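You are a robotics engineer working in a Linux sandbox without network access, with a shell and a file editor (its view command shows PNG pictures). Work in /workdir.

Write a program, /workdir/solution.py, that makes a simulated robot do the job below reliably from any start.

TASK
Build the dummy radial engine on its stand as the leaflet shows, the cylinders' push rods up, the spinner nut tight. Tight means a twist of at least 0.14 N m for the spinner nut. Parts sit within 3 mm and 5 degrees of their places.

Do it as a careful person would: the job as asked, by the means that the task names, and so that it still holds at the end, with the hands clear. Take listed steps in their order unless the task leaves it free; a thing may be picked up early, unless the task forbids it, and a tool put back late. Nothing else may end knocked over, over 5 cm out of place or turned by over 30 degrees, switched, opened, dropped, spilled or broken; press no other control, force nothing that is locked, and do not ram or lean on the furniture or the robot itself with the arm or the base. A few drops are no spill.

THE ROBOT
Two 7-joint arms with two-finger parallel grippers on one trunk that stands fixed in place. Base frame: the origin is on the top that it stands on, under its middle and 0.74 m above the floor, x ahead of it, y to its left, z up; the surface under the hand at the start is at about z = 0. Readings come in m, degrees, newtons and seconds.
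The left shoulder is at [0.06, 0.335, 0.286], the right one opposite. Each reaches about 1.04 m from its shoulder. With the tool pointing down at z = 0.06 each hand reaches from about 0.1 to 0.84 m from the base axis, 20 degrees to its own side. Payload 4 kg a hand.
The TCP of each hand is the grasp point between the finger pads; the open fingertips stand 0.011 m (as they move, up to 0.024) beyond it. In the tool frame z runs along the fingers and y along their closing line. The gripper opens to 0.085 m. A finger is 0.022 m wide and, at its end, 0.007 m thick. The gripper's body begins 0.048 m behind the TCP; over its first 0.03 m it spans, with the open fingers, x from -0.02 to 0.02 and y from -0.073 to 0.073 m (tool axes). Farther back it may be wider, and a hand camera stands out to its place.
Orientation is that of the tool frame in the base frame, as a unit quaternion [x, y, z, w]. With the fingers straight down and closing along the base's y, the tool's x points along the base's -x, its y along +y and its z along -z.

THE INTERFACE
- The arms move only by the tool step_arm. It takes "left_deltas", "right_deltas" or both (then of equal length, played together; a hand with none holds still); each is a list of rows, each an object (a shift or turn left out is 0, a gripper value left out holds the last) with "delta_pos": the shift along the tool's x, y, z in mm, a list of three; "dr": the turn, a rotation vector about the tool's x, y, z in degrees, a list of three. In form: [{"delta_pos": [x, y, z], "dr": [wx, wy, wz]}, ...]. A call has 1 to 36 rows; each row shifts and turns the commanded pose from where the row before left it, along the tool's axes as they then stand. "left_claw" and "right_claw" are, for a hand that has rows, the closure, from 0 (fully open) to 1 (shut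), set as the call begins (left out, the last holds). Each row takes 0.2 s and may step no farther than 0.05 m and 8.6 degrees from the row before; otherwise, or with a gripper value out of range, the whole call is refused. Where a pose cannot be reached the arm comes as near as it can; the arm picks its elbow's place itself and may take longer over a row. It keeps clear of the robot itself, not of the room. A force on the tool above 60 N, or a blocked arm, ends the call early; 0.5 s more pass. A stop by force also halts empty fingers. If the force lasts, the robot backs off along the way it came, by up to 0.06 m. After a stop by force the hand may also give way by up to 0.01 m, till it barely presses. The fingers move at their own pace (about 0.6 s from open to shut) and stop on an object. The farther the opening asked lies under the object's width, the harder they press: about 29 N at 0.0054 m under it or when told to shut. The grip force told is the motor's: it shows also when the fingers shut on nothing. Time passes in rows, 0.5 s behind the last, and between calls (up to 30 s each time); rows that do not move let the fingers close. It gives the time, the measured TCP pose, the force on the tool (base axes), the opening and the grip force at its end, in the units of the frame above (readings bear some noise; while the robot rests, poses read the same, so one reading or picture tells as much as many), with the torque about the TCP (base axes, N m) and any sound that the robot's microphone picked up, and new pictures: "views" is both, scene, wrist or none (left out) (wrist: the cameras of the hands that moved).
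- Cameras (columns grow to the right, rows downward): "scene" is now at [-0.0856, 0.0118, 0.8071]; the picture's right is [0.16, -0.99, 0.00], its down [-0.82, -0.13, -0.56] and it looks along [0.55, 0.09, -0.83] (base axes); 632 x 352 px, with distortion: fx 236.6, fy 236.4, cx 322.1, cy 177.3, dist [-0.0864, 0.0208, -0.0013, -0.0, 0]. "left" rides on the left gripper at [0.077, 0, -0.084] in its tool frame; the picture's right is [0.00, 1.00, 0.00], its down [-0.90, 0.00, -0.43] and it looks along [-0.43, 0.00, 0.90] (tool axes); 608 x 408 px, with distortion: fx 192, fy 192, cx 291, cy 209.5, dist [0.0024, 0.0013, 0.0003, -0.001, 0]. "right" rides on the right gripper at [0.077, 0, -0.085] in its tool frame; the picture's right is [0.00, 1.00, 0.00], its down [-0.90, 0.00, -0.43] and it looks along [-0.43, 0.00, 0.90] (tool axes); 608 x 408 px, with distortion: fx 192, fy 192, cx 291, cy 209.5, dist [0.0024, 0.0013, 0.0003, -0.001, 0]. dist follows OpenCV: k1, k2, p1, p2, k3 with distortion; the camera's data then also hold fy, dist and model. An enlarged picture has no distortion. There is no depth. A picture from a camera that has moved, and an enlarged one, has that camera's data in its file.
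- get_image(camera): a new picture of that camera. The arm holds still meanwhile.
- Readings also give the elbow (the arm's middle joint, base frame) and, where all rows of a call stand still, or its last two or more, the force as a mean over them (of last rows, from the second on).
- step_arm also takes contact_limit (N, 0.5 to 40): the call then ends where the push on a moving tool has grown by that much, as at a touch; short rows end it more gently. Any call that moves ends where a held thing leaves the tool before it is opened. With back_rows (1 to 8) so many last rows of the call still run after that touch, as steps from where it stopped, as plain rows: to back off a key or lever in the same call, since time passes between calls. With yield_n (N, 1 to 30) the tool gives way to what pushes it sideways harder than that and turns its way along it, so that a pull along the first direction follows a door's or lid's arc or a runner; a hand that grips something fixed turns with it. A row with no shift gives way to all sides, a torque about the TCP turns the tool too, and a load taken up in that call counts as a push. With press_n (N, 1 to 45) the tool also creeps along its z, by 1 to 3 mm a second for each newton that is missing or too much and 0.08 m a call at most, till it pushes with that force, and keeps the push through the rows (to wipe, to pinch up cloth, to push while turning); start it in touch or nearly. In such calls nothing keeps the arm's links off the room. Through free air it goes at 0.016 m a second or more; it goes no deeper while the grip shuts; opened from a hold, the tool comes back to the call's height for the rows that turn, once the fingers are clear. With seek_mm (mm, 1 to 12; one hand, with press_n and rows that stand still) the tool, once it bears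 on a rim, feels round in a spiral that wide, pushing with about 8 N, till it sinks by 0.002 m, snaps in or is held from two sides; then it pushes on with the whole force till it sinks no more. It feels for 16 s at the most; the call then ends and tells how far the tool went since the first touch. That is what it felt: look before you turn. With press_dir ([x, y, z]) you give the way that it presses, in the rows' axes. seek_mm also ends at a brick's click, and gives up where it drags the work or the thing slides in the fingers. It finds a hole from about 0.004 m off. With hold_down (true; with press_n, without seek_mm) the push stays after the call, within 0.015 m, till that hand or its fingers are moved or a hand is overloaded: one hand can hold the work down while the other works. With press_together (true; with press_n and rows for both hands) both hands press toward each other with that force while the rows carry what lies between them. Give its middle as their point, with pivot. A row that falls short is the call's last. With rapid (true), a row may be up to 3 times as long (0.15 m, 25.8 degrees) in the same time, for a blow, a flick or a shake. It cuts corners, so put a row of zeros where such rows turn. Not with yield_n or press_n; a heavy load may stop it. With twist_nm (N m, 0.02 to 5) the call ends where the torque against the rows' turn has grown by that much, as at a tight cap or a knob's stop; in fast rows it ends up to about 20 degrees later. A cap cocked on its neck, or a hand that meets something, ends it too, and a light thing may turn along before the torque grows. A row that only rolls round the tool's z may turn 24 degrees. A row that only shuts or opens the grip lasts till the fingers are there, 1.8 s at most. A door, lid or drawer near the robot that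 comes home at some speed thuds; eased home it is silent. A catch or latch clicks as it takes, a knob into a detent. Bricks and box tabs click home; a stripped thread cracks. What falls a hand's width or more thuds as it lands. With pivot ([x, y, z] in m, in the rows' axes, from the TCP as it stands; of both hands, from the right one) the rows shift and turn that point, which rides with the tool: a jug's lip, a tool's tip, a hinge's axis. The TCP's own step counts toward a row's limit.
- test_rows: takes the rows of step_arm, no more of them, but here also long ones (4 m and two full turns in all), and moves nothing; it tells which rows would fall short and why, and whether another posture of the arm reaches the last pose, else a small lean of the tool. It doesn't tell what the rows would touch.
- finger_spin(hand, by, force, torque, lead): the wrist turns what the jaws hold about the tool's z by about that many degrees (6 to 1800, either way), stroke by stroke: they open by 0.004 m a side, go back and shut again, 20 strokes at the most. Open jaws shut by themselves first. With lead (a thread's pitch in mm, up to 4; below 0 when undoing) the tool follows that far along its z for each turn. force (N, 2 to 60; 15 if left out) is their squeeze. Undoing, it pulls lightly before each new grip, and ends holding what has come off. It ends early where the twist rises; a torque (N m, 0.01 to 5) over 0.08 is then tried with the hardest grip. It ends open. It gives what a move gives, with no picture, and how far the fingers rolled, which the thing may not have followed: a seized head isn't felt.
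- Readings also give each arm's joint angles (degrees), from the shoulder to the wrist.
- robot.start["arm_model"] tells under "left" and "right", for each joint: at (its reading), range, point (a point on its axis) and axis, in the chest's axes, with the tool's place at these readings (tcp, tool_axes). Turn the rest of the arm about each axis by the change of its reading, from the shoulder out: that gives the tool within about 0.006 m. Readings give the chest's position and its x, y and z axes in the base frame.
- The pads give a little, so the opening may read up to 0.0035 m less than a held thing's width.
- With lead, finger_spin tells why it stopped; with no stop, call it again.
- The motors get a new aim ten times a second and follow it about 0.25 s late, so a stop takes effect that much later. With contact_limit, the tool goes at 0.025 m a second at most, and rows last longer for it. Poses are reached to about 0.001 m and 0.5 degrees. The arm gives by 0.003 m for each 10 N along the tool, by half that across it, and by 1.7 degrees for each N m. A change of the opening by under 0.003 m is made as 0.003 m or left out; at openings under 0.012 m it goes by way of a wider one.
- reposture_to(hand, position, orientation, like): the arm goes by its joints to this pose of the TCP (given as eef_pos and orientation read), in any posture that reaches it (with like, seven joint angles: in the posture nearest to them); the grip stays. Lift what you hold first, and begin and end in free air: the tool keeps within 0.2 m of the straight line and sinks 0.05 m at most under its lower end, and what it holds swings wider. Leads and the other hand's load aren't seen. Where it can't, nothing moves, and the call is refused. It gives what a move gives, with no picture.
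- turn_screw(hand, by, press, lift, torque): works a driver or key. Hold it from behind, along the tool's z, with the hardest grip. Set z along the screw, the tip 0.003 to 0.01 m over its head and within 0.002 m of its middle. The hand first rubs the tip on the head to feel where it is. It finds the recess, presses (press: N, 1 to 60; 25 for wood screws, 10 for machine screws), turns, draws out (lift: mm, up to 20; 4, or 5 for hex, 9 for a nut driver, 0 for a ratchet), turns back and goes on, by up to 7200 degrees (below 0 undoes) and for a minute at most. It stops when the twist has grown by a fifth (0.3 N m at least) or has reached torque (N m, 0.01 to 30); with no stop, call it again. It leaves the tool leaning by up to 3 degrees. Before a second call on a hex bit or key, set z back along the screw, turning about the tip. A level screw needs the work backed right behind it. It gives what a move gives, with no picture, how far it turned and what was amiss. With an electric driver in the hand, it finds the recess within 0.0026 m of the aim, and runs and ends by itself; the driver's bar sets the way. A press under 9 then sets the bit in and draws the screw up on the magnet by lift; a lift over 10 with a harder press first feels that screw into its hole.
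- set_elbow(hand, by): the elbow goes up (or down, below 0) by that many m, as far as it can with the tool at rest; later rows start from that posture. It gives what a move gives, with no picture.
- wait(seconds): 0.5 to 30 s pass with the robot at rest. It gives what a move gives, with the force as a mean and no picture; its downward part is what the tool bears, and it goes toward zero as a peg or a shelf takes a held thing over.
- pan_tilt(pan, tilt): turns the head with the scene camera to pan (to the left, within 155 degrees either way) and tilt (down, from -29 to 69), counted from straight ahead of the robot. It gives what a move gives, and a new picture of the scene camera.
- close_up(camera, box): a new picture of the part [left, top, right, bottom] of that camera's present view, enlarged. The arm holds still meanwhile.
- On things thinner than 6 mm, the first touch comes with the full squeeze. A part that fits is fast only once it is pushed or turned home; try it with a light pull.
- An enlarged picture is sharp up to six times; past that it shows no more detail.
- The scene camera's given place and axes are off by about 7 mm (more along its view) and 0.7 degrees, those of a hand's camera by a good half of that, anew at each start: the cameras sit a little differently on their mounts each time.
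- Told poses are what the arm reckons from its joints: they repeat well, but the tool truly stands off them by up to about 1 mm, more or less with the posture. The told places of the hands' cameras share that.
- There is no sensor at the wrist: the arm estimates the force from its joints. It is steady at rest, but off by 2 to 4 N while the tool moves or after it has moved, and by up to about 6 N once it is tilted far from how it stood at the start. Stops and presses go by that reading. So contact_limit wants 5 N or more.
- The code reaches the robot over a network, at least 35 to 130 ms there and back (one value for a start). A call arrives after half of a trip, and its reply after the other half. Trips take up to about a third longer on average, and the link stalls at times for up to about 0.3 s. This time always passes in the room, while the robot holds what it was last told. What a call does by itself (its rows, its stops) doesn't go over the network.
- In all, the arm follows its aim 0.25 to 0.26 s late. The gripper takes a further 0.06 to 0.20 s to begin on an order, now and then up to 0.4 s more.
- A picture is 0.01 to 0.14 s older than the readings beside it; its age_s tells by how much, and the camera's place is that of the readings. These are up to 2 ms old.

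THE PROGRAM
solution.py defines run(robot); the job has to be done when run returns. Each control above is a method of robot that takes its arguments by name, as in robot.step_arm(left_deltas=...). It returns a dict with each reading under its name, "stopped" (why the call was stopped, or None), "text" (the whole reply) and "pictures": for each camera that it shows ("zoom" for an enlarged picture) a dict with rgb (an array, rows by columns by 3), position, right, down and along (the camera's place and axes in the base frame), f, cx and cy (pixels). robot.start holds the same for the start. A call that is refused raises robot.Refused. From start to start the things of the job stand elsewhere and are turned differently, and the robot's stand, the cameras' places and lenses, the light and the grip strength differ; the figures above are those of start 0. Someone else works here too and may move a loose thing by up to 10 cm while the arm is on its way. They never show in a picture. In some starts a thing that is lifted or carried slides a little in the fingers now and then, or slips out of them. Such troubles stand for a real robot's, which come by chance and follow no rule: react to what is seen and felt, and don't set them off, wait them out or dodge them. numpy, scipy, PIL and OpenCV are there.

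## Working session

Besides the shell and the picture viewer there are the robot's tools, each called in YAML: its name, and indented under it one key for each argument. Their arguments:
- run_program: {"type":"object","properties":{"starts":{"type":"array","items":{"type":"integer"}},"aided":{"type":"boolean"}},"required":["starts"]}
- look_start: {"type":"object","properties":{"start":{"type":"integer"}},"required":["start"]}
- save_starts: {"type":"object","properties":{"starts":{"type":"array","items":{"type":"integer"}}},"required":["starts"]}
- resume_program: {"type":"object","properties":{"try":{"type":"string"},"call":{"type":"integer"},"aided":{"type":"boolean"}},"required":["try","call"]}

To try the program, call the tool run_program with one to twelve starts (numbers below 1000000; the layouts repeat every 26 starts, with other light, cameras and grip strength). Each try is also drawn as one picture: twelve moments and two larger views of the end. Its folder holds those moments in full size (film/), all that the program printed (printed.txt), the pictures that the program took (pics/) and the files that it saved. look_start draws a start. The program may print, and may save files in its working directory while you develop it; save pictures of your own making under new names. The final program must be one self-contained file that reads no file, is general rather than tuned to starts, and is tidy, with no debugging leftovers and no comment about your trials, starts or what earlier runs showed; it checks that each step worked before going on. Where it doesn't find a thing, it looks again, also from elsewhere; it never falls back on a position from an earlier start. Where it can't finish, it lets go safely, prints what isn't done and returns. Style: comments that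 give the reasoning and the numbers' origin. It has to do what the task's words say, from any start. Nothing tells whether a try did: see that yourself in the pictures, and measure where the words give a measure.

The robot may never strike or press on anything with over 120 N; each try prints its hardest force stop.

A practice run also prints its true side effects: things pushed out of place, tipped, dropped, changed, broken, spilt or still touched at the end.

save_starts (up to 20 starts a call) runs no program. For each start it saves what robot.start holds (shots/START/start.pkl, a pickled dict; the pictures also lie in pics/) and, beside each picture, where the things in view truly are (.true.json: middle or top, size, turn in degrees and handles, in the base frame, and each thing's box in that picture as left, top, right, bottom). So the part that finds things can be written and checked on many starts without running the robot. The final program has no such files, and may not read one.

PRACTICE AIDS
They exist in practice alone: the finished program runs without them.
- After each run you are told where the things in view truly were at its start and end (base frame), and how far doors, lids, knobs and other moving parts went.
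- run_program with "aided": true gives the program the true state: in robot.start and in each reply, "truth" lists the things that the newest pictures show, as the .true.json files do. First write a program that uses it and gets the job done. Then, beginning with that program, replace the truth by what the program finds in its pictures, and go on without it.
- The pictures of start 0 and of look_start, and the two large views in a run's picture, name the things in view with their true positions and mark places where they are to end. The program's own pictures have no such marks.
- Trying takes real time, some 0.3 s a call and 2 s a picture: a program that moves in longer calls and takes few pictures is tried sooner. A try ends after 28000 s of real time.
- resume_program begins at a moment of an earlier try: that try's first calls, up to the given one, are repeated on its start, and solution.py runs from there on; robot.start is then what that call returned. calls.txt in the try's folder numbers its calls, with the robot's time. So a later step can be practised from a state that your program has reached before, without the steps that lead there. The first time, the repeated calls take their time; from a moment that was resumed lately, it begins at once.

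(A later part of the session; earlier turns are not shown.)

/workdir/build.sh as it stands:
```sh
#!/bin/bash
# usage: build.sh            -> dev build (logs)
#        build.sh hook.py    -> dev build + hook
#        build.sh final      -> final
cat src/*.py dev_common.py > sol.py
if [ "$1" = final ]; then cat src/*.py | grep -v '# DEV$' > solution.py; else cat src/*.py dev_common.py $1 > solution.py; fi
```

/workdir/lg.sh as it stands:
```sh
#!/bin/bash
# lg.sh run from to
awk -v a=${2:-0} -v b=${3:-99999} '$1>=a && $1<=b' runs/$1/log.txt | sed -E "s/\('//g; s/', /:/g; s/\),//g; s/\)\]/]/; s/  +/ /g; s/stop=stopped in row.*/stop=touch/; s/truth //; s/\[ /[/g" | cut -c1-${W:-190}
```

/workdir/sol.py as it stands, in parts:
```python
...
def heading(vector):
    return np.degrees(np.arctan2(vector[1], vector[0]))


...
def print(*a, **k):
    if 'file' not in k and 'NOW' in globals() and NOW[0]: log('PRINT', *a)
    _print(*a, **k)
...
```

run_program:
  starts: [3,5,6,8,45,54,64,41,7,4,18,1]
  aided: true

```text
start 3: the program ran to its end; ended at 846 s after 411 calls; force stops 0; side effects: none; picture: runs/028_start3/film.png
truly, at the start (base frame, m): finned cylinder middle [0.617, 0.224, 0.015], turned 65.0 degrees; finned cylinder middle [0.864, 0.27, 0.015], turned -147.0 degrees; finned cylinder middle [0.601, 0.368, 0.015], turned 89.0 degrees; finned cylinder middle [0.798, 0.192, 0.015], turned 159.0 degrees; finned cylinder middle [0.709, 0.295, 0.015], turned 85.0 degrees; finned cylinder middle [0.555, 0.098, 0.015], turned -128.0 degrees; finned cylinder middle [0.702, 0.115, 0.015], turned 23.0 degrees; crankcase cover middle [0.22, 0.141, 0.015], turned 136.0 degrees; ignition ring middle [0.054, 0.191, 0.005], turned -111.0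 degrees; drive hub middle [0.325, 0.059, 0.006], turned 173.0 degrees; wooden propeller middle [0.434, 0.277, 0.006], turned 158.0 degrees; propeller washer middle [0.257, 0.306, 0.016], turned 149.0 degrees; spinner nut middle [0.343, 0.371, 0.013], turned 75.0 degrees; leaflet middle [0.458, -0.115, 0.133], turned 170.0 degrees; washer peg middle [0.257, 0.306, 0.011], turned 149.0 degrees
truly, at the end (base frame, m): finned cylinder middle [0.425, 0.21, 0.059], turned 64.0 degrees; finned cylinder middle [0.4, 0.098, 0.059], turned -90.0 degrees; finned cylinder middle [0.456, 0.17, 0.059], turned 13.0 degrees; finned cylinder middle [0.344, 0.17, 0.059], turned 167.0 degrees; finned cylinder middle [0.375, 0.209, 0.059], turned 116.0 degrees; finned cylinder middle [0.355, 0.121, 0.059], turned -142.0 degrees; finned cylinder middle [0.445, 0.121, 0.059], turned -39.0 degrees; crankcase cover middle [0.4, 0.157, 0.083], turned 137.0 degrees; ignition ring middle [0.4, 0.157, 0.087], turned -111.0 degrees; drive hub middle [0.4, 0.157, 0.104], turned 173.0 degrees; wooden propeller middle [0.4, 0.157, 0.116], turned -180.0 degrees; propeller washer middle [0.4, 0.157, 0.124], turned 152.0 degrees; spinner nut middle [0.4, 0.157, 0.143], turned -59.0 degrees
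Setback: the fingers missed the cylinder.
The engine is built and its nut is tight.

start 5: the program ran to its end; ended at 1101 s after 508 calls; force stops 0; side effects: none; picture: runs/028_start5/film.png
truly, at the start (base frame, m): finned cylinder middle [0.477, 0.3, 0.015], turned 9.0 degrees; finned cylinder middle [0.546, 0.244, 0.015], turned -77.0 degrees; finned cylinder middle [0.7, 0.173, 0.015], turned 70.0 degrees; finned cylinder middle [0.609, 0.192, 0.015], turned 81.0 degrees; finned cylinder middle [0.724, 0.064, 0.015], turned 180.0 degrees; finned cylinder middle [0.812, 0.151, 0.015], turned -143.0 degrees; finned cylinder middle [0.561, 0.086, 0.015], turned 10.0 degrees; crankcase cover middle [0.169, 0.04, 0.015], turned 92.0 degrees; ignition ring middle [-0.034, 0.154, 0.005], turned -58.0 degrees; drive hub middle [0.497, 0.089, 0.006], turned -104.0 degrees; wooden propeller middle [0.27, 0.174, 0.006], turned 96.0 degrees; propeller washer middle [0.162, 0.359, 0.016], turned 171.0 degrees; spinner nut middle [0.195, 0.125, 0.013], turned -103.0 degrees; leaflet middle [0.453, -0.122, 0.133], turned 164.0 degrees; washer peg middle [0.162, 0.359, 0.011], turned 171.0 degrees
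truly, at the end (base frame, m): finned cylinder middle [0.446, 0.121, 0.059], turned -38.0 degrees; finned cylinder middle [0.4, 0.099, 0.059], turned -90.0 degrees; finned cylinder middle [0.375, 0.21, 0.059], turned 116.0 degrees; finned cylinder middle [0.426, 0.21, 0.059], turned 64.0 degrees; finned cylinder middle [0.343, 0.171, 0.059], turned 166.0 degrees; finned cylinder middle [0.354, 0.121, 0.059], turned -142.0 degrees; finned cylinder middle [0.457, 0.17, 0.059], turned 13.0 degrees; crankcase cover middle [0.4, 0.157, 0.083], turned 92.0 degrees; ignition ring middle [0.401, 0.158, 0.087], turned -59.0 degrees; drive hub middle [0.4, 0.157, 0.104], turned -7.0 degrees; wooden propeller middle [0.4, 0.157, 0.116], turned 180.0 degrees; propeller washer middle [0.4, 0.157, 0.124], turned 170.0 degrees; spinner nut middle [0.4, 0.157, 0.143], turned -72.0 degrees
Setback: the drive hub slipped out.
The engine is built and its nut is tight.

start 6: the program ran to its end; ended at 837 s after 382 calls; force stops 0; side effects: none; picture: runs/028_start6/film.png
truly, at the start (base frame, m): finned cylinder middle [0.596, 0.264, 0.015], turned -47.0 degrees; finned cylinder middle [0.785, 0.066, 0.015], turned -3.0 degrees; finned cylinder middle [0.396, 0.351, 0.015], turned -151.0 degrees; finned cylinder middle [0.534, 0.096, 0.015], turned 94.0 degrees; finned cylinder middle [0.808, 0.248, 0.015], turned 81.0 degrees; finned cylinder middle [0.613, 0.178, 0.015], turned 126.0 degrees; finned cylinder middle [0.731, 0.264, 0.015], turned 42.0 degrees; crankcase cover middle [0.297, 0.291, 0.015], turned 72.0 degrees; ignition ring middle [0.328, 0.116, 0.005], turned 19.0 degrees; drive hub middle [0.296, 0.209, 0.006], turned 81.0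 degrees; wooden propeller middle [0.622, 0.349, 0.006], turned -167.0 degrees; propeller washer middle [0.158, 0.314, 0.016], turned -157.0 degrees; spinner nut middle [0.146, 0.141, 0.013], turned -126.0 degrees; leaflet middle [0.43, -0.07, 0.133], turned 179.0 degrees
truly, at the end (base frame, m): finned cylinder middle [0.496, 0.171, 0.059], turned -38.0 degrees; finned cylinder middle [0.45, 0.148, 0.059], turned -90.0 degrees; finned cylinder middle [0.405, 0.171, 0.059], turned -141.0 degrees; finned cylinder middle [0.475, 0.26, 0.059], turned 65.0 degrees; finned cylinder middle [0.393, 0.22, 0.059], turned 167.0 degrees; finned cylinder middle [0.425, 0.259, 0.059], turned 115.0 degrees; finned cylinder middle [0.507, 0.22, 0.059], turned 13.0 degrees; crankcase cover middle [0.45, 0.207, 0.083], turned 71.0 degrees; ignition ring middle [0.451, 0.207, 0.087], turned 16.0 degrees; drive hub middle [0.45, 0.207, 0.104], turned 78.0 degrees; wooden propeller middle [0.45, 0.207, 0.116], turned 178.0 degrees; propeller washer middle [0.45, 0.207, 0.124], turned -127.0 degrees; spinner nut middle [0.45, 0.207, 0.143], turned -113.0 degrees
Not finished: the spinner nut is not home. Still to be fitted: spinner nut.

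start 8: the program ran to its end; ended at 867 s after 586 calls; force stops 0; side effects: none; picture: runs/028_start8/film.png
truly, at the start (base frame, m): finned cylinder middle [0.712, 0.342, 0.015], turned 36.0 degrees; finned cylinder middle [0.543, 0.25, 0.015], turned 19.0 degrees; finned cylinder middle [0.741, 0.199, 0.015], turned -169.0 degrees; finned cylinder middle [0.636, 0.245, 0.015], turned -155.0 degrees; finned cylinder middle [0.509, 0.08, 0.015], turned -169.0 degrees; finned cylinder middle [0.636, 0.136, 0.015], turned -87.0 degrees; finned cylinder middle [0.539, 0.148, 0.015], turned 96.0 degrees; crankcase cover middle [0.147, 0.159, 0.015], turned 11.0 degrees; ignition ring middle [-0.038, 0.285, 0.005], turned -165.0 degrees; drive hub middle [0.247, 0.036, 0.006], turned -34.0 degrees; wooden propeller middle [0.371, 0.311, 0.006], turned -5.0 degrees; propeller washer middle [0.171, 0.337, 0.016], turned -164.0 degrees; spinner nut middle [0.286, 0.13, 0.013], turned -172.0 degrees; leaflet middle [0.523, -0.114, 0.133], turned 171.0 degrees; washer peg middle [0.171, 0.337, 0.011], turned -164.0 degrees
truly, at the end (base frame, m): finned cylinder middle [0.426, 0.21, 0.059], turned 64.0 degrees; finned cylinder middle [0.457, 0.17, 0.059], turned 13.0 degrees; finned cylinder middle [0.355, 0.121, 0.059], turned -141.0 degrees; finned cylinder middle [0.4, 0.099, 0.059], turned -90.0 degrees; finned cylinder middle [0.343, 0.17, 0.059], turned 167.0 degrees; finned cylinder middle [0.446, 0.12, 0.059], turned -38.0 degrees; finned cylinder middle [0.375, 0.209, 0.059], turned 116.0 degrees; crankcase cover middle [0.4, 0.157, 0.083], turned 11.0 degrees; ignition ring middle [0.401, 0.156, 0.087], turned -165.0 degrees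; wooden propeller middle [0.4, 0.157, 0.116], turned 1.0 degrees; propeller washer middle [0.4, 0.157, 0.124], turned -162.0 degrees; spinner nut middle [0.12, -0.21, 0.017], turned 58.0 degrees
Setback: the fingers missed the cylinder.
Setback: the spinner nut slipped out.
Not finished: the spinner nut could not be fitted. Still to be fitted: spinner nut.

start 45: the program ran to its end; ended at 1144 s after 535 calls; force stops 0; side effects: none; picture: runs/028_start45/film.png
truly, at the start (base frame, m): finned cylinder middle [0.355, -0.283, 0.015], turned -17.0 degrees; finned cylinder middle [0.154, -0.265, 0.015], turned -141.0 degrees; finned cylinder middle [0.071, -0.101, 0.015], turned -156.0 degrees; finned cylinder middle [0.24, -0.083, 0.015], turned 162.0 degrees; finned cylinder middle [0.243, -0.162, 0.015], turned 111.0 degrees; finned cylinder middle [0.259, -0.382, 0.015], turned 94.0 degrees; finned cylinder middle [0.15, -0.183, 0.015], turned 106.0 degrees; crankcase cover middle [0.843, -0.33, 0.015], turned -172.0 degrees; ignition ring middle [0.794, -0.096, 0.005], turned -177.0 degrees; drive hub middle [0.744, -0.363, 0.006], turned 96.0 degrees; wooden propeller middle [0.467, -0.356, 0.006], turned -179.0 degrees; propeller washer middle [0.644, -0.396, 0.016], turned -35.0 degrees; spinner nut middle [0.672, -0.128, 0.013], turned 22.0 degrees; leaflet middle [0.445, 0.084, 0.133], turned 9.0 degrees; washer peg middle [0.644, -0.396, 0.011], turned -35.0 degrees
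truly, at the end (base frame, m): finned cylinder middle [0.507, -0.221, 0.059], turned -13.0 degrees; finned cylinder middle [0.424, -0.26, 0.059], turned -116.0 degrees; finned cylinder middle [0.475, -0.26, 0.059], turned -65.0 degrees; finned cylinder middle [0.393, -0.22, 0.059], turned -167.0 degrees; finned cylinder middle [0.45, -0.149, 0.059], turned 90.0 degrees; finned cylinder middle [0.496, -0.171, 0.059], turned 38.0 degrees; finned cylinder middle [0.404, -0.171, 0.059], turned 141.0 degrees; crankcase cover middle [0.45, -0.207, 0.083], turned -172.0 degrees; ignition ring middle [0.45, -0.207, 0.087], turned 177.0 degrees; drive hub middle [0.45, -0.207, 0.104], turned 72.0 degrees; wooden propeller middle [0.45, -0.207, 0.116], turned 180.0 degrees; propeller washer middle [0.45, -0.207, 0.124], turned -34.0 degrees; spinner nut middle [0.45, -0.207, 0.143], turned -44.0 degrees
Setback: the cylinder slipped out.
Setback: the fingers missed the ignition ring.
The engine is built and its nut is tight.

start 54: the program ran to its end; ended at 1339 s after 712 calls; force stops 0; side effects: none; picture: runs/028_start54/film.png
truly, at the start (base frame, m): finned cylinder middle [0.282, -0.265, 0.015], turned -108.0 degrees; finned cylinder middle [0.191, -0.057, 0.015], turned 31.0 degrees; finned cylinder middle [0.261, 0.173, 0.015], turned 35.0 degrees; finned cylinder middle [0.268, -0.11, 0.015], turned 70.0 degrees; finned cylinder middle [0.392, 0.0, 0.015], turned 130.0 degrees; finned cylinder middle [0.225, 0.077, 0.015], turned 125.0 degrees; finned cylinder middle [0.368, 0.108, 0.015], turned 108.0 degrees; crankcase cover middle [0.622, 0.219, 0.015], turned 62.0 degrees; ignition ring middle [0.767, 0.411, 0.005], turned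 94.0 degrees; drive hub middle [0.58, 0.294, 0.006], turned -170.0 degrees; wooden propeller middle [0.652, 0.087, 0.006], turned -125.0 degrees; propeller washer middle [0.68, 0.299, 0.016], turned 26.0 degrees; spinner nut middle [0.755, 0.2, 0.013], turned -163.0 degrees; leaflet middle [0.405, 0.415, 0.133], turned 36.0 degrees
truly, at the end (base frame, m): finned cylinder middle [0.484, 0.117, 0.059], turned -71.0 degrees; finned cylinder middle [0.514, 0.203, 0.059], turned 32.0 degrees; finned cylinder middle [0.471, 0.23, 0.059], turned 84.0 degrees; finned cylinder middle [0.423, 0.214, 0.059], turned 135.0 degrees; finned cylinder middle [0.406, 0.166, 0.059], turned -174.0 degrees; finned cylinder middle [0.519, 0.153, 0.059], turned -19.0 degrees; finned cylinder middle [0.433, 0.123, 0.059], turned -122.0 degrees; crankcase cover middle [0.465, 0.172, 0.083], turned 77.0 degrees; ignition ring middle [0.464, 0.172, 0.087], turned 109.0 degrees; drive hub middle [0.465, 0.172, 0.104], turned -155.0 degrees; wooden propeller middle [0.464, 0.172, 0.116], turned -135.0 degrees; propeller washer middle [0.465, 0.172, 0.124], turned 36.0 degrees; spinner nut middle [0.465, 0.172, 0.143], turned -90.0 degrees
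Setback: the fingers missed the cylinder.
Setback: the spinner nut slipped out.
Setback: the spinner nut slipped out.
Setback: the spinner nut cannot be made out from close by.
Setback: the spinner nut cannot be made out from close by.
Setback: the spinner nut cannot be made out from close by.
Setback: the spinner nut cannot be made out from close by.
Setback: the spinner nut cannot be made out from close by.
Setback: the spinner nut cannot be made out from close by.
The engine is built and its nut is tight.

start 64: the program ran to its end; ended at 1015 s after 453 calls; force stops 0; side effects: none; picture: runs/028_start64/film.png
truly, at the start (base frame, m): finned cylinder middle [0.263, -0.409, 0.015], turned 163.0 degrees; finned cylinder middle [0.154, -0.384, 0.015], turned 172.0 degrees; finned cylinder middle [0.317, -0.319, 0.015], turned 94.0 degrees; finned cylinder middle [0.19, -0.132, 0.015], turned 2.0 degrees; finned cylinder middle [0.16, -0.239, 0.015], turned -41.0 degrees; finned cylinder middle [0.32, -0.119, 0.015], turned 55.0 degrees; finned cylinder middle [0.245, -0.315, 0.015], turned 48.0 degrees; crankcase cover middle [0.835, -0.279, 0.015], turned -49.0 degrees; ignition ring middle [0.635, -0.253, 0.005], turned 25.0 degrees; drive hub middle [0.434, -0.088, 0.006], turned 73.0 degrees; wooden propeller middle [0.519, -0.382, 0.006], turned 10.0 degrees; propeller washer middle [0.723, -0.335, 0.016], turned 2.0 degrees; spinner nut middle [0.374, -0.289, 0.013], turned 88.0 degrees; leaflet middle [0.511, 0.076, 0.133], turned -9.0 degrees
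truly, at the end (base frame, m): finned cylinder middle [0.405, -0.171, 0.059], turned 142.0 degrees; finned cylinder middle [0.393, -0.22, 0.059], turned -167.0 degrees; finned cylinder middle [0.45, -0.149, 0.059], turned 90.0 degrees; finned cylinder middle [0.475, -0.259, 0.059], turned -64.0 degrees; finned cylinder middle [0.424, -0.26, 0.059], turned -115.0 degrees; finned cylinder middle [0.496, -0.171, 0.059], turned 39.0 degrees; finned cylinder middle [0.507, -0.22, 0.059], turned -13.0 degrees; crankcase cover middle [0.45, -0.207, 0.083], turned -48.0 degrees; ignition ring middle [0.451, -0.207, 0.087], turned 25.0 degrees; drive hub middle [0.45, -0.207, 0.104], turned 82.0 degrees; wooden propeller middle [0.45, -0.207, 0.116], turned 1.0 degrees; propeller washer middle [0.45, -0.207, 0.124], turned 1.0 degrees; spinner nut middle [0.45, -0.207, 0.143], turned -165.0 degrees
The engine is built and its nut is tight.

start 41: the program ran to its end; ended at 756 s after 362 calls; force stops 0; side effects: none; picture: runs/028_start41/film.png
truly, at the start (base frame, m): finned cylinder middle [0.597, 0.201, 0.015], turned -112.0 degrees; finned cylinder middle [0.64, 0.13, 0.015], turned 11.0 degrees; finned cylinder middle [0.46, 0.395, 0.015], turned 161.0 degrees; finned cylinder middle [0.616, 0.414, 0.015], turned -156.0 degrees; finned cylinder middle [0.814, 0.287, 0.015], turned 68.0 degrees; finned cylinder middle [0.742, 0.212, 0.015], turned -120.0 degrees; finned cylinder middle [0.658, 0.321, 0.015], turned -91.0 degrees; crankcase cover middle [0.131, 0.14, 0.015], turned 32.0 degrees; ignition ring middle [0.265, 0.074, 0.005], turned -60.0 degrees; drive hub middle [0.285, 0.263, 0.006], turned -87.0 degrees; wooden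 propeller middle [0.494, 0.305, 0.006], turned 1.0 degrees; propeller washer middle [0.327, 0.338, 0.016], turned -144.0 degrees; spinner nut middle [0.183, 0.392, 0.013], turned 92.0 degrees; leaflet middle [0.548, -0.025, 0.133], turned -179.0 degrees; washer peg middle [0.327, 0.338, 0.011], turned -144.0 degrees
truly, at the end (base frame, m): finned cylinder middle [0.495, 0.171, 0.059], turned -38.0 degrees; finned cylinder middle [0.507, 0.22, 0.059], turned 13.0 degrees; finned cylinder middle [0.424, 0.26, 0.059], turned 116.0 degrees; finned cylinder middle [0.393, 0.22, 0.059], turned 167.0 degrees; finned cylinder middle [0.475, 0.26, 0.059], turned 64.0 degrees; finned cylinder middle [0.404, 0.171, 0.059], turned -142.0 degrees; finned cylinder middle [0.45, 0.149, 0.059], turned -90.0 degrees; crankcase cover middle [0.45, 0.207, 0.083], turned 32.0 degrees; ignition ring middle [0.449, 0.207, 0.087], turned -60.0 degrees; drive hub middle [0.45, 0.207, 0.104], turned -86.0 degrees; wooden propeller middle [0.45, 0.207, 0.116], turned 0.0 degrees; propeller washer middle [0.45, 0.207, 0.124], turned -145.0 degrees; spinner nut middle [0.45, 0.207, 0.143], turned 122.0 degrees
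The engine is built and its nut is tight.

start 7: the program ran to its end; ended at 1055 s after 448 calls; force stops 0; side effects: none; picture: runs/028_start7/film.png
truly, at the start (base frame, m): finned cylinder middle [0.601, 0.268, 0.015], turned 140.0 degrees; finned cylinder middle [0.693, 0.344, 0.015], turned 40.0 degrees; finned cylinder middle [0.701, 0.029, 0.015], turned -37.0 degrees; finned cylinder middle [0.685, 0.147, 0.015], turned 152.0 degrees; finned cylinder middle [0.532, 0.172, 0.015], turned -148.0 degrees; finned cylinder middle [0.446, 0.27, 0.015], turned -34.0 degrees; finned cylinder middle [0.61, 0.107, 0.015], turned 75.0 degrees; crankcase cover middle [-0.051, 0.2, 0.015], turned -3.0 degrees; ignition ring middle [0.07, 0.238, 0.005], turned -150.0 degrees; drive hub middle [0.213, 0.245, 0.006], turned -143.0 degrees; wooden propeller middle [0.291, 0.169, 0.006], turned -96.0 degrees; propeller washer middle [0.273, 0.346, 0.016], turned 159.0 degrees; spinner nut middle [0.352, 0.363, 0.013], turned 141.0 degrees; leaflet middle [0.404, -0.097, 0.133], turned 176.0 degrees
truly, at the end (base frame, m): finned cylinder middle [0.343, 0.17, 0.059], turned 167.0 degrees; finned cylinder middle [0.426, 0.209, 0.059], turned 64.0 degrees; finned cylinder middle [0.457, 0.17, 0.059], turned 13.0 degrees; finned cylinder middle [0.4, 0.098, 0.059], turned -90.0 degrees; finned cylinder middle [0.354, 0.12, 0.059], turned -142.0 degrees; finned cylinder middle [0.446, 0.12, 0.059], turned -38.0 degrees; finned cylinder middle [0.375, 0.209, 0.059], turned 115.0 degrees; crankcase cover middle [0.4, 0.157, 0.083], turned -4.0 degrees; ignition ring middle [0.4, 0.157, 0.087], turned -150.0 degrees; drive hub middle [0.4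, 0.157, 0.104], turned -143.0 degrees; wooden propeller middle [0.4, 0.157, 0.116], turned 180.0 degrees; propeller washer middle [0.4, 0.157, 0.124], turned 135.0 degrees; spinner nut middle [0.4, 0.157, 0.143], turned -74.0 degrees
Setback: the propeller cannot be made out from close by.
Not finished: the spinner nut is not home. Still to be fitted: spinner nut.

start 4: the program ran to its end; ended at 732 s after 382 calls; force stops 0; side effects: none; picture: runs/028_start4/film.png
truly, at the start (base frame, m): finned cylinder middle [0.533, 0.276, 0.015], turned -97.0 degrees; finned cylinder middle [0.674, 0.285, 0.015], turned 154.0 degrees; finned cylinder middle [0.549, 0.076, 0.015], turned -123.0 degrees; finned cylinder middle [0.762, 0.098, 0.015], turned 97.0 degrees; finned cylinder middle [0.78, 0.249, 0.015], turned 30.0 degrees; finned cylinder middle [0.596, 0.31, 0.015], turned -64.0 degrees; finned cylinder middle [0.64, 0.085, 0.015], turned 10.0 degrees; crankcase cover middle [0.172, 0.132, 0.015], turned 40.0 degrees; ignition ring middle [0.069, 0.228, 0.005], turned -107.0 degrees; drive hub middle [0.02, 0.127, 0.006], turned 132.0 degrees; wooden propeller middle [0.359, 0.269, 0.006], turned 166.0 degrees; propeller washer middle [0.198, 0.321, 0.016], turned -159.0 degrees; spinner nut middle [0.289, 0.18, 0.013], turned 144.0 degrees; leaflet middle [0.4, -0.113, 0.133], turned 179.0 degrees; washer peg middle [0.198, 0.321, 0.011], turned -159.0 degrees
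truly, at the end (base frame, m): finned cylinder middle [0.4, 0.099, 0.059], turned -90.0 degrees; finned cylinder middle [0.343, 0.17, 0.059], turned 167.0 degrees; finned cylinder middle [0.355, 0.121, 0.059], turned -141.0 degrees; finned cylinder middle [0.375, 0.209, 0.059], turned 116.0 degrees; finned cylinder middle [0.426, 0.209, 0.059], turned 64.0 degrees; finned cylinder middle [0.446, 0.121, 0.059], turned -39.0 degrees; finned cylinder middle [0.457, 0.17, 0.059], turned 13.0 degrees; crankcase cover middle [0.4, 0.157, 0.083], turned 40.0 degrees; ignition ring middle [0.4, 0.157, 0.087], turned -107.0 degrees; drive hub middle [0.4, 0.157, 0.104], turned 110.0 degrees; wooden propeller middle [0.4, 0.157, 0.116], turned 170.0 degrees; propeller washer middle [0.198, 0.321, 0.016], turned -159.0 degrees; spinner nut middle [0.481, 0.357, 0.012], turned -101.0 degrees
Setback: the fingers missed the cover.
Setback: the cover slipped out.
Not finished: the propeller is not home. Still to be fitted: propeller, washer, spinner nut.

start 18: the program ran to its end; ended at 1156 s after 488 calls; force stops 0; side effects: none; picture: runs/028_start18/film.png
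truly, at the start (base frame, m): finned cylinder middle [0.486, 0.425, 0.015], turned 31.0 degrees; finned cylinder middle [0.759, 0.134, 0.015], turned 166.0 degrees; finned cylinder middle [0.697, 0.25, 0.015], turned 143.0 degrees; finned cylinder middle [0.649, 0.171, 0.015], turned -158.0 degrees; finned cylinder middle [0.702, 0.372, 0.015], turned -131.0 degrees; finned cylinder middle [0.849, 0.288, 0.015], turned -71.0 degrees; finned cylinder middle [0.787, 0.277, 0.015], turned -71.0 degrees; crankcase cover middle [0.302, 0.188, 0.015], turned 136.0 degrees; ignition ring middle [0.23, 0.04, 0.005], turned -1.0 degrees; drive hub middle [0.569, 0.2, 0.006], turned 162.0 degrees; wooden propeller middle [0.464, 0.323, 0.006], turned -15.0 degrees; propeller washer middle [0.277, 0.357, 0.016], turned -158.0 degrees; spinner nut middle [0.21, 0.399, 0.013], turned -11.0 degrees; leaflet middle [0.501, -0.074, 0.133], turned -173.0 degrees; washer peg middle [0.277, 0.357, 0.011], turned -158.0 degrees
truly, at the end (base frame, m): finned cylinder middle [0.507, 0.221, 0.059], turned 14.0 degrees; finned cylinder middle [0.424, 0.26, 0.059], turned 116.0 degrees; finned cylinder middle [0.393, 0.22, 0.059], turned 168.0 degrees; finned cylinder middle [0.404, 0.17, 0.059], turned -141.0 degrees; finned cylinder middle [0.45, 0.148, 0.059], turned -90.0 degrees; finned cylinder middle [0.475, 0.26, 0.059], turned 65.0 degrees; finned cylinder middle [0.496, 0.171, 0.059], turned -38.0 degrees; crankcase cover middle [0.45, 0.207, 0.083], turned 135.0 degrees; ignition ring middle [0.451, 0.207, 0.087], turned -1.0 degrees; drive hub middle [0.45, 0.207, 0.104], turned 159.0 degrees; wooden propeller middle [0.45, 0.207, 0.116], turned -5.0 degrees; propeller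 washer middle [0.45, 0.207, 0.124], turned -157.0 degrees; spinner nut middle [0.45, 0.207, 0.143], turned 123.0 degrees
Not finished: the spinner nut is not home. Still to be fitted: spinner nut.

start 1: the program ran to its end; ended at 783 s after 383 calls; force stops 0; side effects: none; picture: runs/028_start1/film.png
truly, at the start (base frame, m): finned cylinder middle [0.883, 0.304, 0.015], turned 37.0 degrees; finned cylinder middle [0.575, 0.292, 0.015], turned -74.0 degrees; finned cylinder middle [0.698, 0.323, 0.015], turned -54.0 degrees; finned cylinder middle [0.77, 0.402, 0.015], turned 164.0 degrees; finned cylinder middle [0.577, 0.134, 0.015], turned -45.0 degrees; finned cylinder middle [0.68, 0.118, 0.015], turned -22.0 degrees; finned cylinder middle [0.822, 0.203, 0.015], turned -54.0 degrees; crankcase cover middle [0.281, 0.233, 0.015], turned -178.0 degrees; ignition ring middle [0.306, 0.113, 0.005], turned -147.0 degrees; drive hub middle [0.117, 0.148, 0.006], turned 49.0 degrees; wooden propeller middle [0.373, 0.386, 0.006], turned 16.0 degrees; propeller washer middle [0.183, 0.305, 0.016], turned 171.0 degrees; spinner nut middle [0.614, 0.405, 0.013], turned -148.0 degrees; leaflet middle [0.474, -0.072, 0.133], turned -173.0 degrees
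truly, at the end (base frame, m): finned cylinder middle [0.425, 0.26, 0.059], turned 116.0 degrees; finned cylinder middle [0.405, 0.17, 0.059], turned -141.0 degrees; finned cylinder middle [0.496, 0.171, 0.059], turned -39.0 degrees; finned cylinder middle [0.393, 0.22, 0.059], turned 167.0 degrees; finned cylinder middle [0.45, 0.148, 0.059], turned -90.0 degrees; finned cylinder middle [0.507, 0.22, 0.059], turned 13.0 degrees; finned cylinder middle [0.476, 0.259, 0.059], turned 64.0 degrees; crankcase cover middle [0.45, 0.207, 0.083], turned -178.0 degrees; ignition ring middle [0.45, 0.207, 0.087], turned -147.0 degrees; drive hub middle [0.45, 0.207, 0.104], turned 51.0 degrees; wooden propeller middle [0.45, 0.207, 0.116], turned 1.0 degrees; propeller washer middle [0.45, 0.207, 0.124], turned 168.0 degrees; spinner nut middle [0.45, 0.207, 0.143], turned 107.0 degrees
The engine is built and its nut is tight.
```

```bash
cd /workdir; for s in 6 7 18; do echo "== $s"; grep -n -E "spin |depth|FITTED|caught" runs/028_start$s/log.txt | tail -n 14 | cut -c1-190; done; tail -n 12 runs/028_start6/calls.txt | cut -c1-250
```

```text
== 6
159:728 spin -0.1 None 900.0
160:753 ! finger_spin the twist at the wrist rose to the torque asked for None []
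161:753 spin -0.1 the twist at the wrist rose to the torque asked for 133.0
162:768 ! finger_spin the twist at the wrist rose to the torque asked for None []
163:768 spin 0.3 the twist at the wrist rose to the torque asked for 48.0
164:783 ! finger_spin the twist at the wrist rose to the torque asked for None []
165:783 spin 0.7 the twist at the wrist rose to the torque asked for 49.0
166:798 ! finger_spin the twist at the wrist rose to the torque asked for None []
167:798 spin 0.8 the twist at the wrist rose to the torque asked for 48.0
168:813 ! finger_spin the twist at the wrist rose to the torque asked for None []
169:813 spin 1.4 the twist at the wrist rose to the torque asked for 48.0
170:828 ! finger_spin the twist at the wrist rose to the torque asked for None []
171:828 spin 1.8 the twist at the wrist rose to the torque asked for 48.0
172:830 FITTED 86 spinner nut 0.88 [[0.   0.09 0.19] [ 0.17 -0.05 -0.1 ]] truth spinner  d=[ 0.3  0.4 -1. ] yaw -113.0 tilt 0
== 7
187:936 spin 0.0 None 900.0
188:971 ! finger_spin the twist at the wrist rose to the torque asked for None []
189:971 spin -0.8 the twist at the wrist rose to the torque asked for 193.0
190:986 ! finger_spin the twist at the wrist rose to the torque asked for None []
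191:986 spin 0.0 the twist at the wrist rose to the torque asked for 48.0
192:1001 ! finger_spin the twist at the wrist rose to the torque asked for None []
193:1001 spin 0.1 the twist at the wrist rose to the torque asked for 48.0
194:1016 ! finger_spin the twist at the wrist rose to the torque asked for None []
195:1016 spin -0.2 the twist at the wrist rose to the torque asked for 48.0
196:1030 ! finger_spin the twist at the wrist rose to the torque asked for None []
197:1030 spin -0.2 the twist at the wrist rose to the torque asked for 48.0
198:1045 ! finger_spin the twist at the wrist rose to the torque asked for None []
199:1045 spin -0.3 the twist at the wrist rose to the torque asked for 48.0
200:1048 FITTED 99 spinner nut 0.9 [[0.2  0.18 0.34] [-0.23  0.06  0.09]] truth spinner  d=[ 0.3 -0.3 -1. ] yaw -74.0 tilt 0
== 18
248:950 spin 5.0 None 900.0
249:989 ! finger_spin the twist at the wrist rose to the torque asked for None []
250:989 spin 4.5 the twist at the wrist rose to the torque asked for 329.0
251:1062 ! finger_spin the twist at the wrist rose to the torque asked for None []
252:1062 spin 5.8 the twist at the wrist rose to the torque asked for 312.0
253:1076 ! finger_spin the twist at the wrist rose to the torque asked for None []
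254:1076 spin 5.7 the twist at the wrist rose to the torque asked for 49.0
255:1091 ! finger_spin the twist at the wrist rose to the torque asked for None []
256:1091 spin 5.4 the twist at the wrist rose to the torque asked for 48.0
257:1131 ! finger_spin the twist at the wrist rose to the torque asked for None []
258:1131 spin 5.8 the twist at the wrist rose to the torque asked for 313.0
259:1147 ! finger_spin the twist at the wrist rose to the torque asked for None []
260:1147 spin 6.2 the twist at the wrist rose to the torque asked for 49.0
261:1149 FITTED 140 spinner nut 0.84 [[0.23 0.3  0.41] [-0.13  0.16 -0.03]] truth spinner  d=[ 0.4 -0.3 -1. ] yaw 123.0 tilt 0
371 753.1 s finger_spin
372 767.9 s finger_spin
373 782.7 s finger_spin
374 797.8 s finger_spin
375 812.7 s finger_spin
376 827.5 s finger_spin
377 828.5 s step_arm
378 830.0 s step_arm
379 830.0 s close_up
380 831.0 s step_arm
381 833.6 s wait
382 836.8 s reposture_to
```

```bash
cd /workdir && for s in 3 5 45 54 64 41 1 18; do echo "== $s"; grep -E "spin " runs/028_start$s/log.txt | grep -v '!' | sed 's/the twist at the wrist rose to the torque asked for/TW/' | tr '\n' ';'; echo; grep -E "FITTED.*propeller" runs/028_start$s/log.txt | cut -c1-170; grep " shut" runs/028_start$s/log.txt | tail -n 1 | cut -c1-170; done; ls runs/028_start18 | grep -v -E '^(k|v|s)[0-9]'; tail -n 5 runs/028_start18/printed.txt
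```

```text
== 3
675 spin 3.9 None 770.0;746 spin 0.9 None 890.0;794 spin 0.4 TW 360.0;809 spin 0.2 TW 48.0;824 spin 0.3 TW 44.0;835 spin 0.3 TW 1.0;
538 FITTED 86 propeller 0.78 [[-0.36  0.12  0.02] [ 0.15  0.14 -0.07]] truth wooden p d=[-0.5  0.7 -0.5] yaw -180.0 tilt 0
603 shut z=26.9 off=[[-0.32  0.25  0.1 ] [ 0.07  0.09 -0.04]] F=[1.9 1.6 2.1] w=25.9 stop=None
== 5
972 spin 5.3 None 910.0;1043 spin 1.2 None 900.0;1078 spin 0.3 TW 193.0;1090 spin 0.2 TW 2.0;
704 FITTED 104 propeller 0.79 [[-0.11  0.21  0.08] [-0.06  0.14 -0.13]] truth wooden p d=[ 0.6  0.7 -0.5] yaw 180.0 tilt 0
880 shut z=27.5 off=[[-0.24  0.31 -0.45] [ 0.08 -0.08  0.11]] F=[ 0.3 -1.6 -0.2] w=24.8 stop=None
== 45
1008 spin 3.9 None 810.0;1079 spin 0.5 None 900.0;1118 spin -1.2 TW 310.0;1130 spin -1.3 TW 2.0;
818 FITTED 110 propeller 0.78 [[-0.01 -0.4  -0.01] [ 0.11  0.31 -0.23]] truth wooden p d=[-0.8  0.  -0.5] yaw 180.0 tilt 0
934 shut z=26.7 off=[[ 0.45 -0.04  0.36] [-0.16 -0.04  0.02]] F=[-1.1 -0.9  1.7] w=24.7 stop=None
== 54
1211 spin 3.3 None 910.0;1284 spin 0.0 None 900.0;1318 spin -0.1 TW 193.0;1330 spin 0.0 TW 1.0;
444 FITTED 79 propeller 0.7 [[-0.48 -0.17  0.17] [0.11 0.21 0.27]] truth wooden p d=[ 0.3  0.  -0.5] yaw -135.0 tilt 0
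1136 shut z=26.4 off=[[ 0.17 -0.23  0.65] [-0.02 -0.26 -0.21]] F=[-0.2 -1.9  2.5] w=25.2 stop=None
== 64
880 spin 6.2 None 930.0;952 spin 4.1 None 900.0;988 spin 3.4 TW 191.0;999 spin 3.4 TW 1.0;
609 FITTED 82 propeller 0.71 [[-0.23 -0.04  0.29] [-0.11  0.09  0.17]] truth wooden p d=[ 0.8  0.1 -0.5] yaw 1.0 tilt 0
788 shut z=27.8 off=[[ 0.91 -0.75 -0.72] [ 0.1   0.06 -0.16]] F=[ 3.  -1.   0.8] w=25.9 stop=None
== 41
624 spin 6.1 None 780.0;696 spin 4.5 None 900.0;736 spin 4.0 TW 333.0;747 spin 4.1 TW 1.0;
481 FITTED 75 propeller 0.77 [[-0.08 -0.44  0.07] [-0.11 -0.17 -0.24]] truth wooden p d=[-0.7  0.1 -0.5] yaw 0.0 tilt 0
551 shut z=27.0 off=[[-0.07 -0.13  0.02] [0.17 0.19 0.11]] F=[1.9 1.3 0.6] w=25.5 stop=None
== 1
654 spin 4.8 None 930.0;725 spin 3.4 None 900.0;760 spin 2.9 TW 193.0;772 spin 2.9 TW 0.0;
473 FITTED 76 propeller 0.77 [[-0.24 -0.2   0.02] [-0.23 -0.05  0.59]] truth wooden p d=[ 0.2 -0.2 -0.5] yaw 1.0 tilt 0
556 shut z=26.4 off=[[ 0.07 -0.22  0.6 ] [-0.24  0.08 -0.1 ]] F=[0.7 0.8 1.2] w=26.1 stop=None
== 18
878 spin 6.4 None 780.0;950 spin 5.0 None 900.0;989 spin 4.5 TW 329.0;1062 spin 5.8 TW 312.0;1076 spin 5.7 TW 49.0;1091 spin 5.4 TW 48.0;1131 spin 5.8 TW 313.0;1147 spin 6.2 TW 49.0;
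724 FITTED 129 propeller 0.59 [[ 0.1   0.3  -0.05] [-0.08  0.07 -1.11]] truth wooden p d=[ 0.4 -0.3 -0.5] yaw -5.0 tilt 0
804 shut z=27.2 off=[[ 0.15  0.59 -0.18] [-0.04 -0.11 -0.14]] F=[ 2.8 -1.6  2. ] w=25.6 stop=None
calls.txt
film
film.png
log.txt
pics
printed.txt
solution.py
Not finished: the spinner nut is not home. Still to be fitted: spinner nut.
```

```bash
cd /workdir && grep -h -E "spin " runs/02[0-6]*/log.txt | grep -v '!' | sed 's/the twist at the wrist rose to the torque asked for/TW/' | awk '{printf "%s %s %s; ", $3,$4,$5}'; echo; W=200 ./lg.sh 028_start4 640 740
```

```text
5.1 None 910.0; 3.4 None 900.0; 2.9 TW 193.0; 2.8 TW 2.0; 5.0 None 880.0; 1.4 None 900.0; 1.2 TW 240.0; 1.2 TW 2.0; 
650 survey 90 1
650 found 91 drive hub yaw 0 up 1.00 m 2.89 [0.02 0.127 0.006] [dri:3.94 dri:3.59 spi:2.38] drive hu d=[0. 0.3 0. ] yaw 132.0 tilt 0
650 glide margin [0.002]
656 shut z=28.2 off=[[-0.18 -0.22 0.01] [-0.11 0.02 -0.03]] F=[-0.1 0.1 0.9] w=25.9 stop=None
665 held 92 drive hub 1.45 [[-1.26 0.2 -0.71] [0.01 -0.02 0.01]] w=24.4 drive hu d=[0.6 -0.2 -0.1] yaw 111.0 tilt 1
668 caught 40.7
673 ! step_arm stopped in row 3 (left hand): it sank and bears again, or is held from two sides; the commanded pose is now the measured one None [(array([0.394, 0.157, 0.167] array([0.394, 0.157, 0.12
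674 depth [[0.15 -0.64 0.46] [0.32 -0.58 -0.17]] [-2.4 0.4 6.6] True
677 FITTED 93 drive hub 0.83 [[0.21 -0.42 -0.14] [0.12 -0.06 0.04]] drive hu d=[0.2 0.1 -0.5] yaw 111.0 tilt 0
678 PLAN propeller left [0.347 0.309 0.006] span 24 leans [0.] open 40 cost 1 
684 survey 94 1
684 found 95 propeller yaw 166 up 1.00 m 2.59 [0.347 0.309 0.006] [pro:3.64 pro:3.29 spi:1.31] wooden p d=[-0. -0.4 0. ] yaw 166.0 tilt 0
684 glide margin [0.056]
691 shut z=26.1 off=[[0.24 -0.34 0.04] [-0.1 0.13 -0.02]] F=[-1.5 -0.5 1.7] w=24.1 stop=None
700 held 96 propeller 1.2 [[-0.27 0.06 -0.11] [0.02 0.03 -0.39]] w=24.1 wooden p d=[0.4 0.2 -0.2] yaw -180.0 tilt 0
702 caught 14.4
721 depth [[-0.3 0.5 -0.12] [-0.93 -0.32 -0.66]] [-6.6 15.1 15.9] True
724 FITTED 97 propeller 0.38 [[-0.31 0.39 0.13] [-0.13 -0.08 0.37]] wooden p d=[0.2 0.1 -0.5] yaw 170.0 tilt 0
726 FITTED 98 propeller 0.4 [[-0.38 0.26 0.14] [-0.08 -0.19 -0.28]] wooden p d=[0.2 0.1 -0.5] yaw 170.0 tilt 0
726 PRINT Not finished: the propeller is not home. Still to be fitted: propeller, washer, spinner nut.
```

```bash
cd /workdir && cat h2.py | head -30; grep -E "finger_spin" runs/028_start6/calls.txt; grep -E "finger_spin" runs/028_start18/calls.txt; for s in runs/028*; do grep -A2 "caught" $s/log.txt | cut -c1-110 | grep -v '^--' | awk '/caught/{t=$1; printf "caught %s: ", $3} /depth/{printf "%d s %s\n", $1-t, $0}' | sed 's/ [0-9]* depth//' ; done
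```

```text
def run(robot):
    import os
    k = K_START
    cell = resumed(robot, k % 26); NOW[0] = 1
    arm = cell.arms[SIDE]
    cell.room = Room(shift(5, 5, .043), shift(5, 5, 0), about('z', 0), [(-5, -5), (5, 5)])
    def info(q):
        m = arm.room_to_spare(q[None], at_work=True, now=True)[0]
        return f'{np.degrees(q).round()} least {m.min():.3f}@{m.argmin()}'
    print('at', arm.pose[:3, 3], info(arm.posture), 'other', np.degrees(cell.arms[1 - SIDE].posture).round())
    def go(q, tag=''):
        T = arm.chain.forward(q[None])[0][0]
        line = arm.chain.forward(np.linspace(arm.posture, q, 30))[0]; way = line[:, :3, 3]
        s = f'{tag} {T[:3,3].round(3)} {info(q)} stray {off_segment(way, way[0], way[-1]).max():.3f} sink {min(way[[0,-1],2]) - way[:,2].min():.3f}'
        try:
            t = cell.reading['t']
            cell.call('reposture_to', hand=arm.side, position=T[:3, 3].tolist(), orientation=Rotation.from_matrix(T[:3, :3]).as_quat().tolist(), like=np.degrees(q).tolist())
            print('OK ', s, np.degrees(arm.posture).round(), round(cell.reading['t'] - t, 1)); return True
        except Setback as e:
            print('REF', s); return False
    for k in range(8):
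        q = arm.chain.settle(arm.posture[None], shift(z=0.01) @ arm.pose)[0][0]
        if go(q, 'up1'): break
        q = arm.chain.settle(arm.posture[None], shift(0.1, 0, 0.03) @ arm.pose)[0][0]
        if go(q, 'out'): break
        arm.aim = arm.pose; arm.glide(shift(0.015, 0, 0.0) @ arm.aim)
        print('glided', info(arm.posture))
    for goal in ([0, 20, 0, 100, 0, 60, 0],):
        b = np.radians(goal)
        for share in 1, .5, .25, .1:
369 655.9 s finger_spin
370 727.5 s finger_spin
371 753.1 s finger_spin
372 767.9 s finger_spin
373 782.7 s finger_spin
374 797.8 s finger_spin
375 812.7 s finger_spin
376 827.5 s finger_spin
475 878.2 s finger_spin
476 950.0 s finger_spin
477 989.4 s finger_spin
478 1061.5 s finger_spin
479 1076.4 s finger_spin
480 1091.1 s finger_spin
481 1131.2 s finger_spin
482 1146.8 s finger_spin
caught 26.5: 6 s [[-0.61  0.52  0.45] [-0.28  0.03  0.19]] [-1.1 -0.4  5.7] True
caught 12.6: 7 s [[-0.57 -0.72  7.97] [ 0.75 -0.88  0.07]] [-1.2 -0.3  4. ] True
caught 56.4: 21 s [[-0.56 -0.11 -0.91] [ 0.05 -0.07 -0.91]] [ 1.9 -2.3  8. ] True
caught 13.0: 19 s [[-0.85  0.19 -2.03] [ 0.35 -1.36 -0.94]] [-11.9  -5.   10.6] True
caught 56.0: 7 s [[-0.1  -0.6  -0.14] [0.19 0.45 0.02]] [1.3 2.9 5.5] True
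caught 40.7: 6 s [[ 0.15 -0.64  0.46] [ 0.32 -0.58 -0.17]] [-2.4  0.4  6.6] True
caught 14.4: 19 s [[-0.3   0.5  -0.12] [-0.93 -0.32 -0.66]] [-6.6 15.1 15.9] True
caught 56.8: 7 s [[0.25 0.68 0.86] [ 0.1  -0.1  -0.03]] [ 0.2 -0.3 -1.4] True
caught 13.1: 5 s [[ 0.45 -0.44 -1.24] [ 0.22  0.08 -0.16]] [-0.4  0.7  2.6] True
caught 57.1: 6 s [[0.84 0.7  1.11] [ 0.28 -0.12  0.3 ]] [-0.3 -0.8  0.6] True
caught 26.6: 6 s [[-0.98 -0.84  0.52] [ 0.27 -0.25  0.12]] [-2.7  1.6  4.1] True
caught 13.0: 6 s [[-1.56 -0.33 -0.64] [ 0.36 -0.74  0.01]] [-1.  -1.2  4. ] True
caught 55.9: 10 s [[-0.65  0.27 -0.07] [-0.58 -0.92 -0.11]] [1.6 1.4 4. ] True
caught 13.2: 13 s [[ 0.04  0.21 -2.81] [-0.79 -0.19  0.22]] [ 1.2 -1.1 -1.1] True
caught 56.2: 23 s [[-0.29  0.09 -0.18] [ 0.12 -0.48 -1.12]] [ 3.6 -0.8  8.1] True
caught 26.4: 6 s [[ 0.45 -0.18  0.25] [-0.24 -0.43 -0.05]] [ 0.5 -0.2  5.8] True
caught 14.3: 7 s [[-0.93  0.03  0.2 ] [ 0.01 -0.58  0.11]] [ 0.9 -0.4  6.2] True
caught 16.7: 4 s [[-1.11  0.44  4.47] [-0.21 -0.33  0.08]] [ 1.7  0.  -1.4] True
caught 56.7: 8 s [[0.39 0.59 0.19] [-0.22  0.14  0.17]] [-1.4  2.   5.4] True
caught 26.8: 7 s [[-0.69  1.17  0.7 ] [-0.16  0.19  0.1 ]] [-1.5  2.7  7.7] True
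caught 14.1: 4 s [[ 0.24  0.25 -2.56] [-0.   -0.53 -0.05]] [0.1 0.1 0.2] True
caught 26.2: 8 s [[-0.49  0.33  0.43] [-0.32 -1.03  0.06]] [-0.9 -0.3  6.2] True
```

```bash
cd /workdir && cat > tmp/h.py <<'E'

def run(robot):
    side = 'left'
    def yaw():
        r = robot.get_image(camera=side)
        T = r['truth']['things'] if isinstance(r['truth'], dict) else r['truth']
        return [(t['name'][:7], t['yaw'], round(t['centre'][2], 4)) for t in T if t['name'] in ('spinner nut', 'wooden propeller', 'propeller washer')]
    def say(tag, r):
        q = Rotation.from_quat(r[side + '_orientation']).as_matrix()
        print(tag, 't', r['t'], 'head', round(heading(q[:, 0]), 1), 'q7', r[side + '_joint angles'][6], 'z', r[side + '_eef_pos'][2], 'T', r[side + '_ft_torque'], 'F', r[side + '_ft_force'], 'w', r[side + '_gripper_width'], r[side + '_gripper_force'], r['stopped'], r.get('sound'), r.get('fingers rolled'), yaw())
    print(robot.start['text'][:600])
    say('start', robot.start)
    r = robot.finger_spin(hand=side, by=1080, force=15, torque=0.25, lead=1.25); say('spin', r)
    r = robot.finger_spin(hand=side, by=60, force=15, torque=0.2); say('spin', r)
    r = robot.step_arm(left_deltas=[{'delta_pos': [0, 0, 0]}] * 3, left_claw=1); say('shut', r)
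    for k in range(8):
        r = robot.step_arm(left_deltas=[{'dr': [0, 0, 1.5]}] * 2 + [{'delta_pos': [0, 0, 0]}] * 3); say('turn', r)
    r = robot.step_arm(left_deltas=[{'delta_pos': [0, 0, 0]}] * 3, left_claw=0.6); say('open', r)
E
./build.sh tmp/h.py
```

```text
(no output)
```

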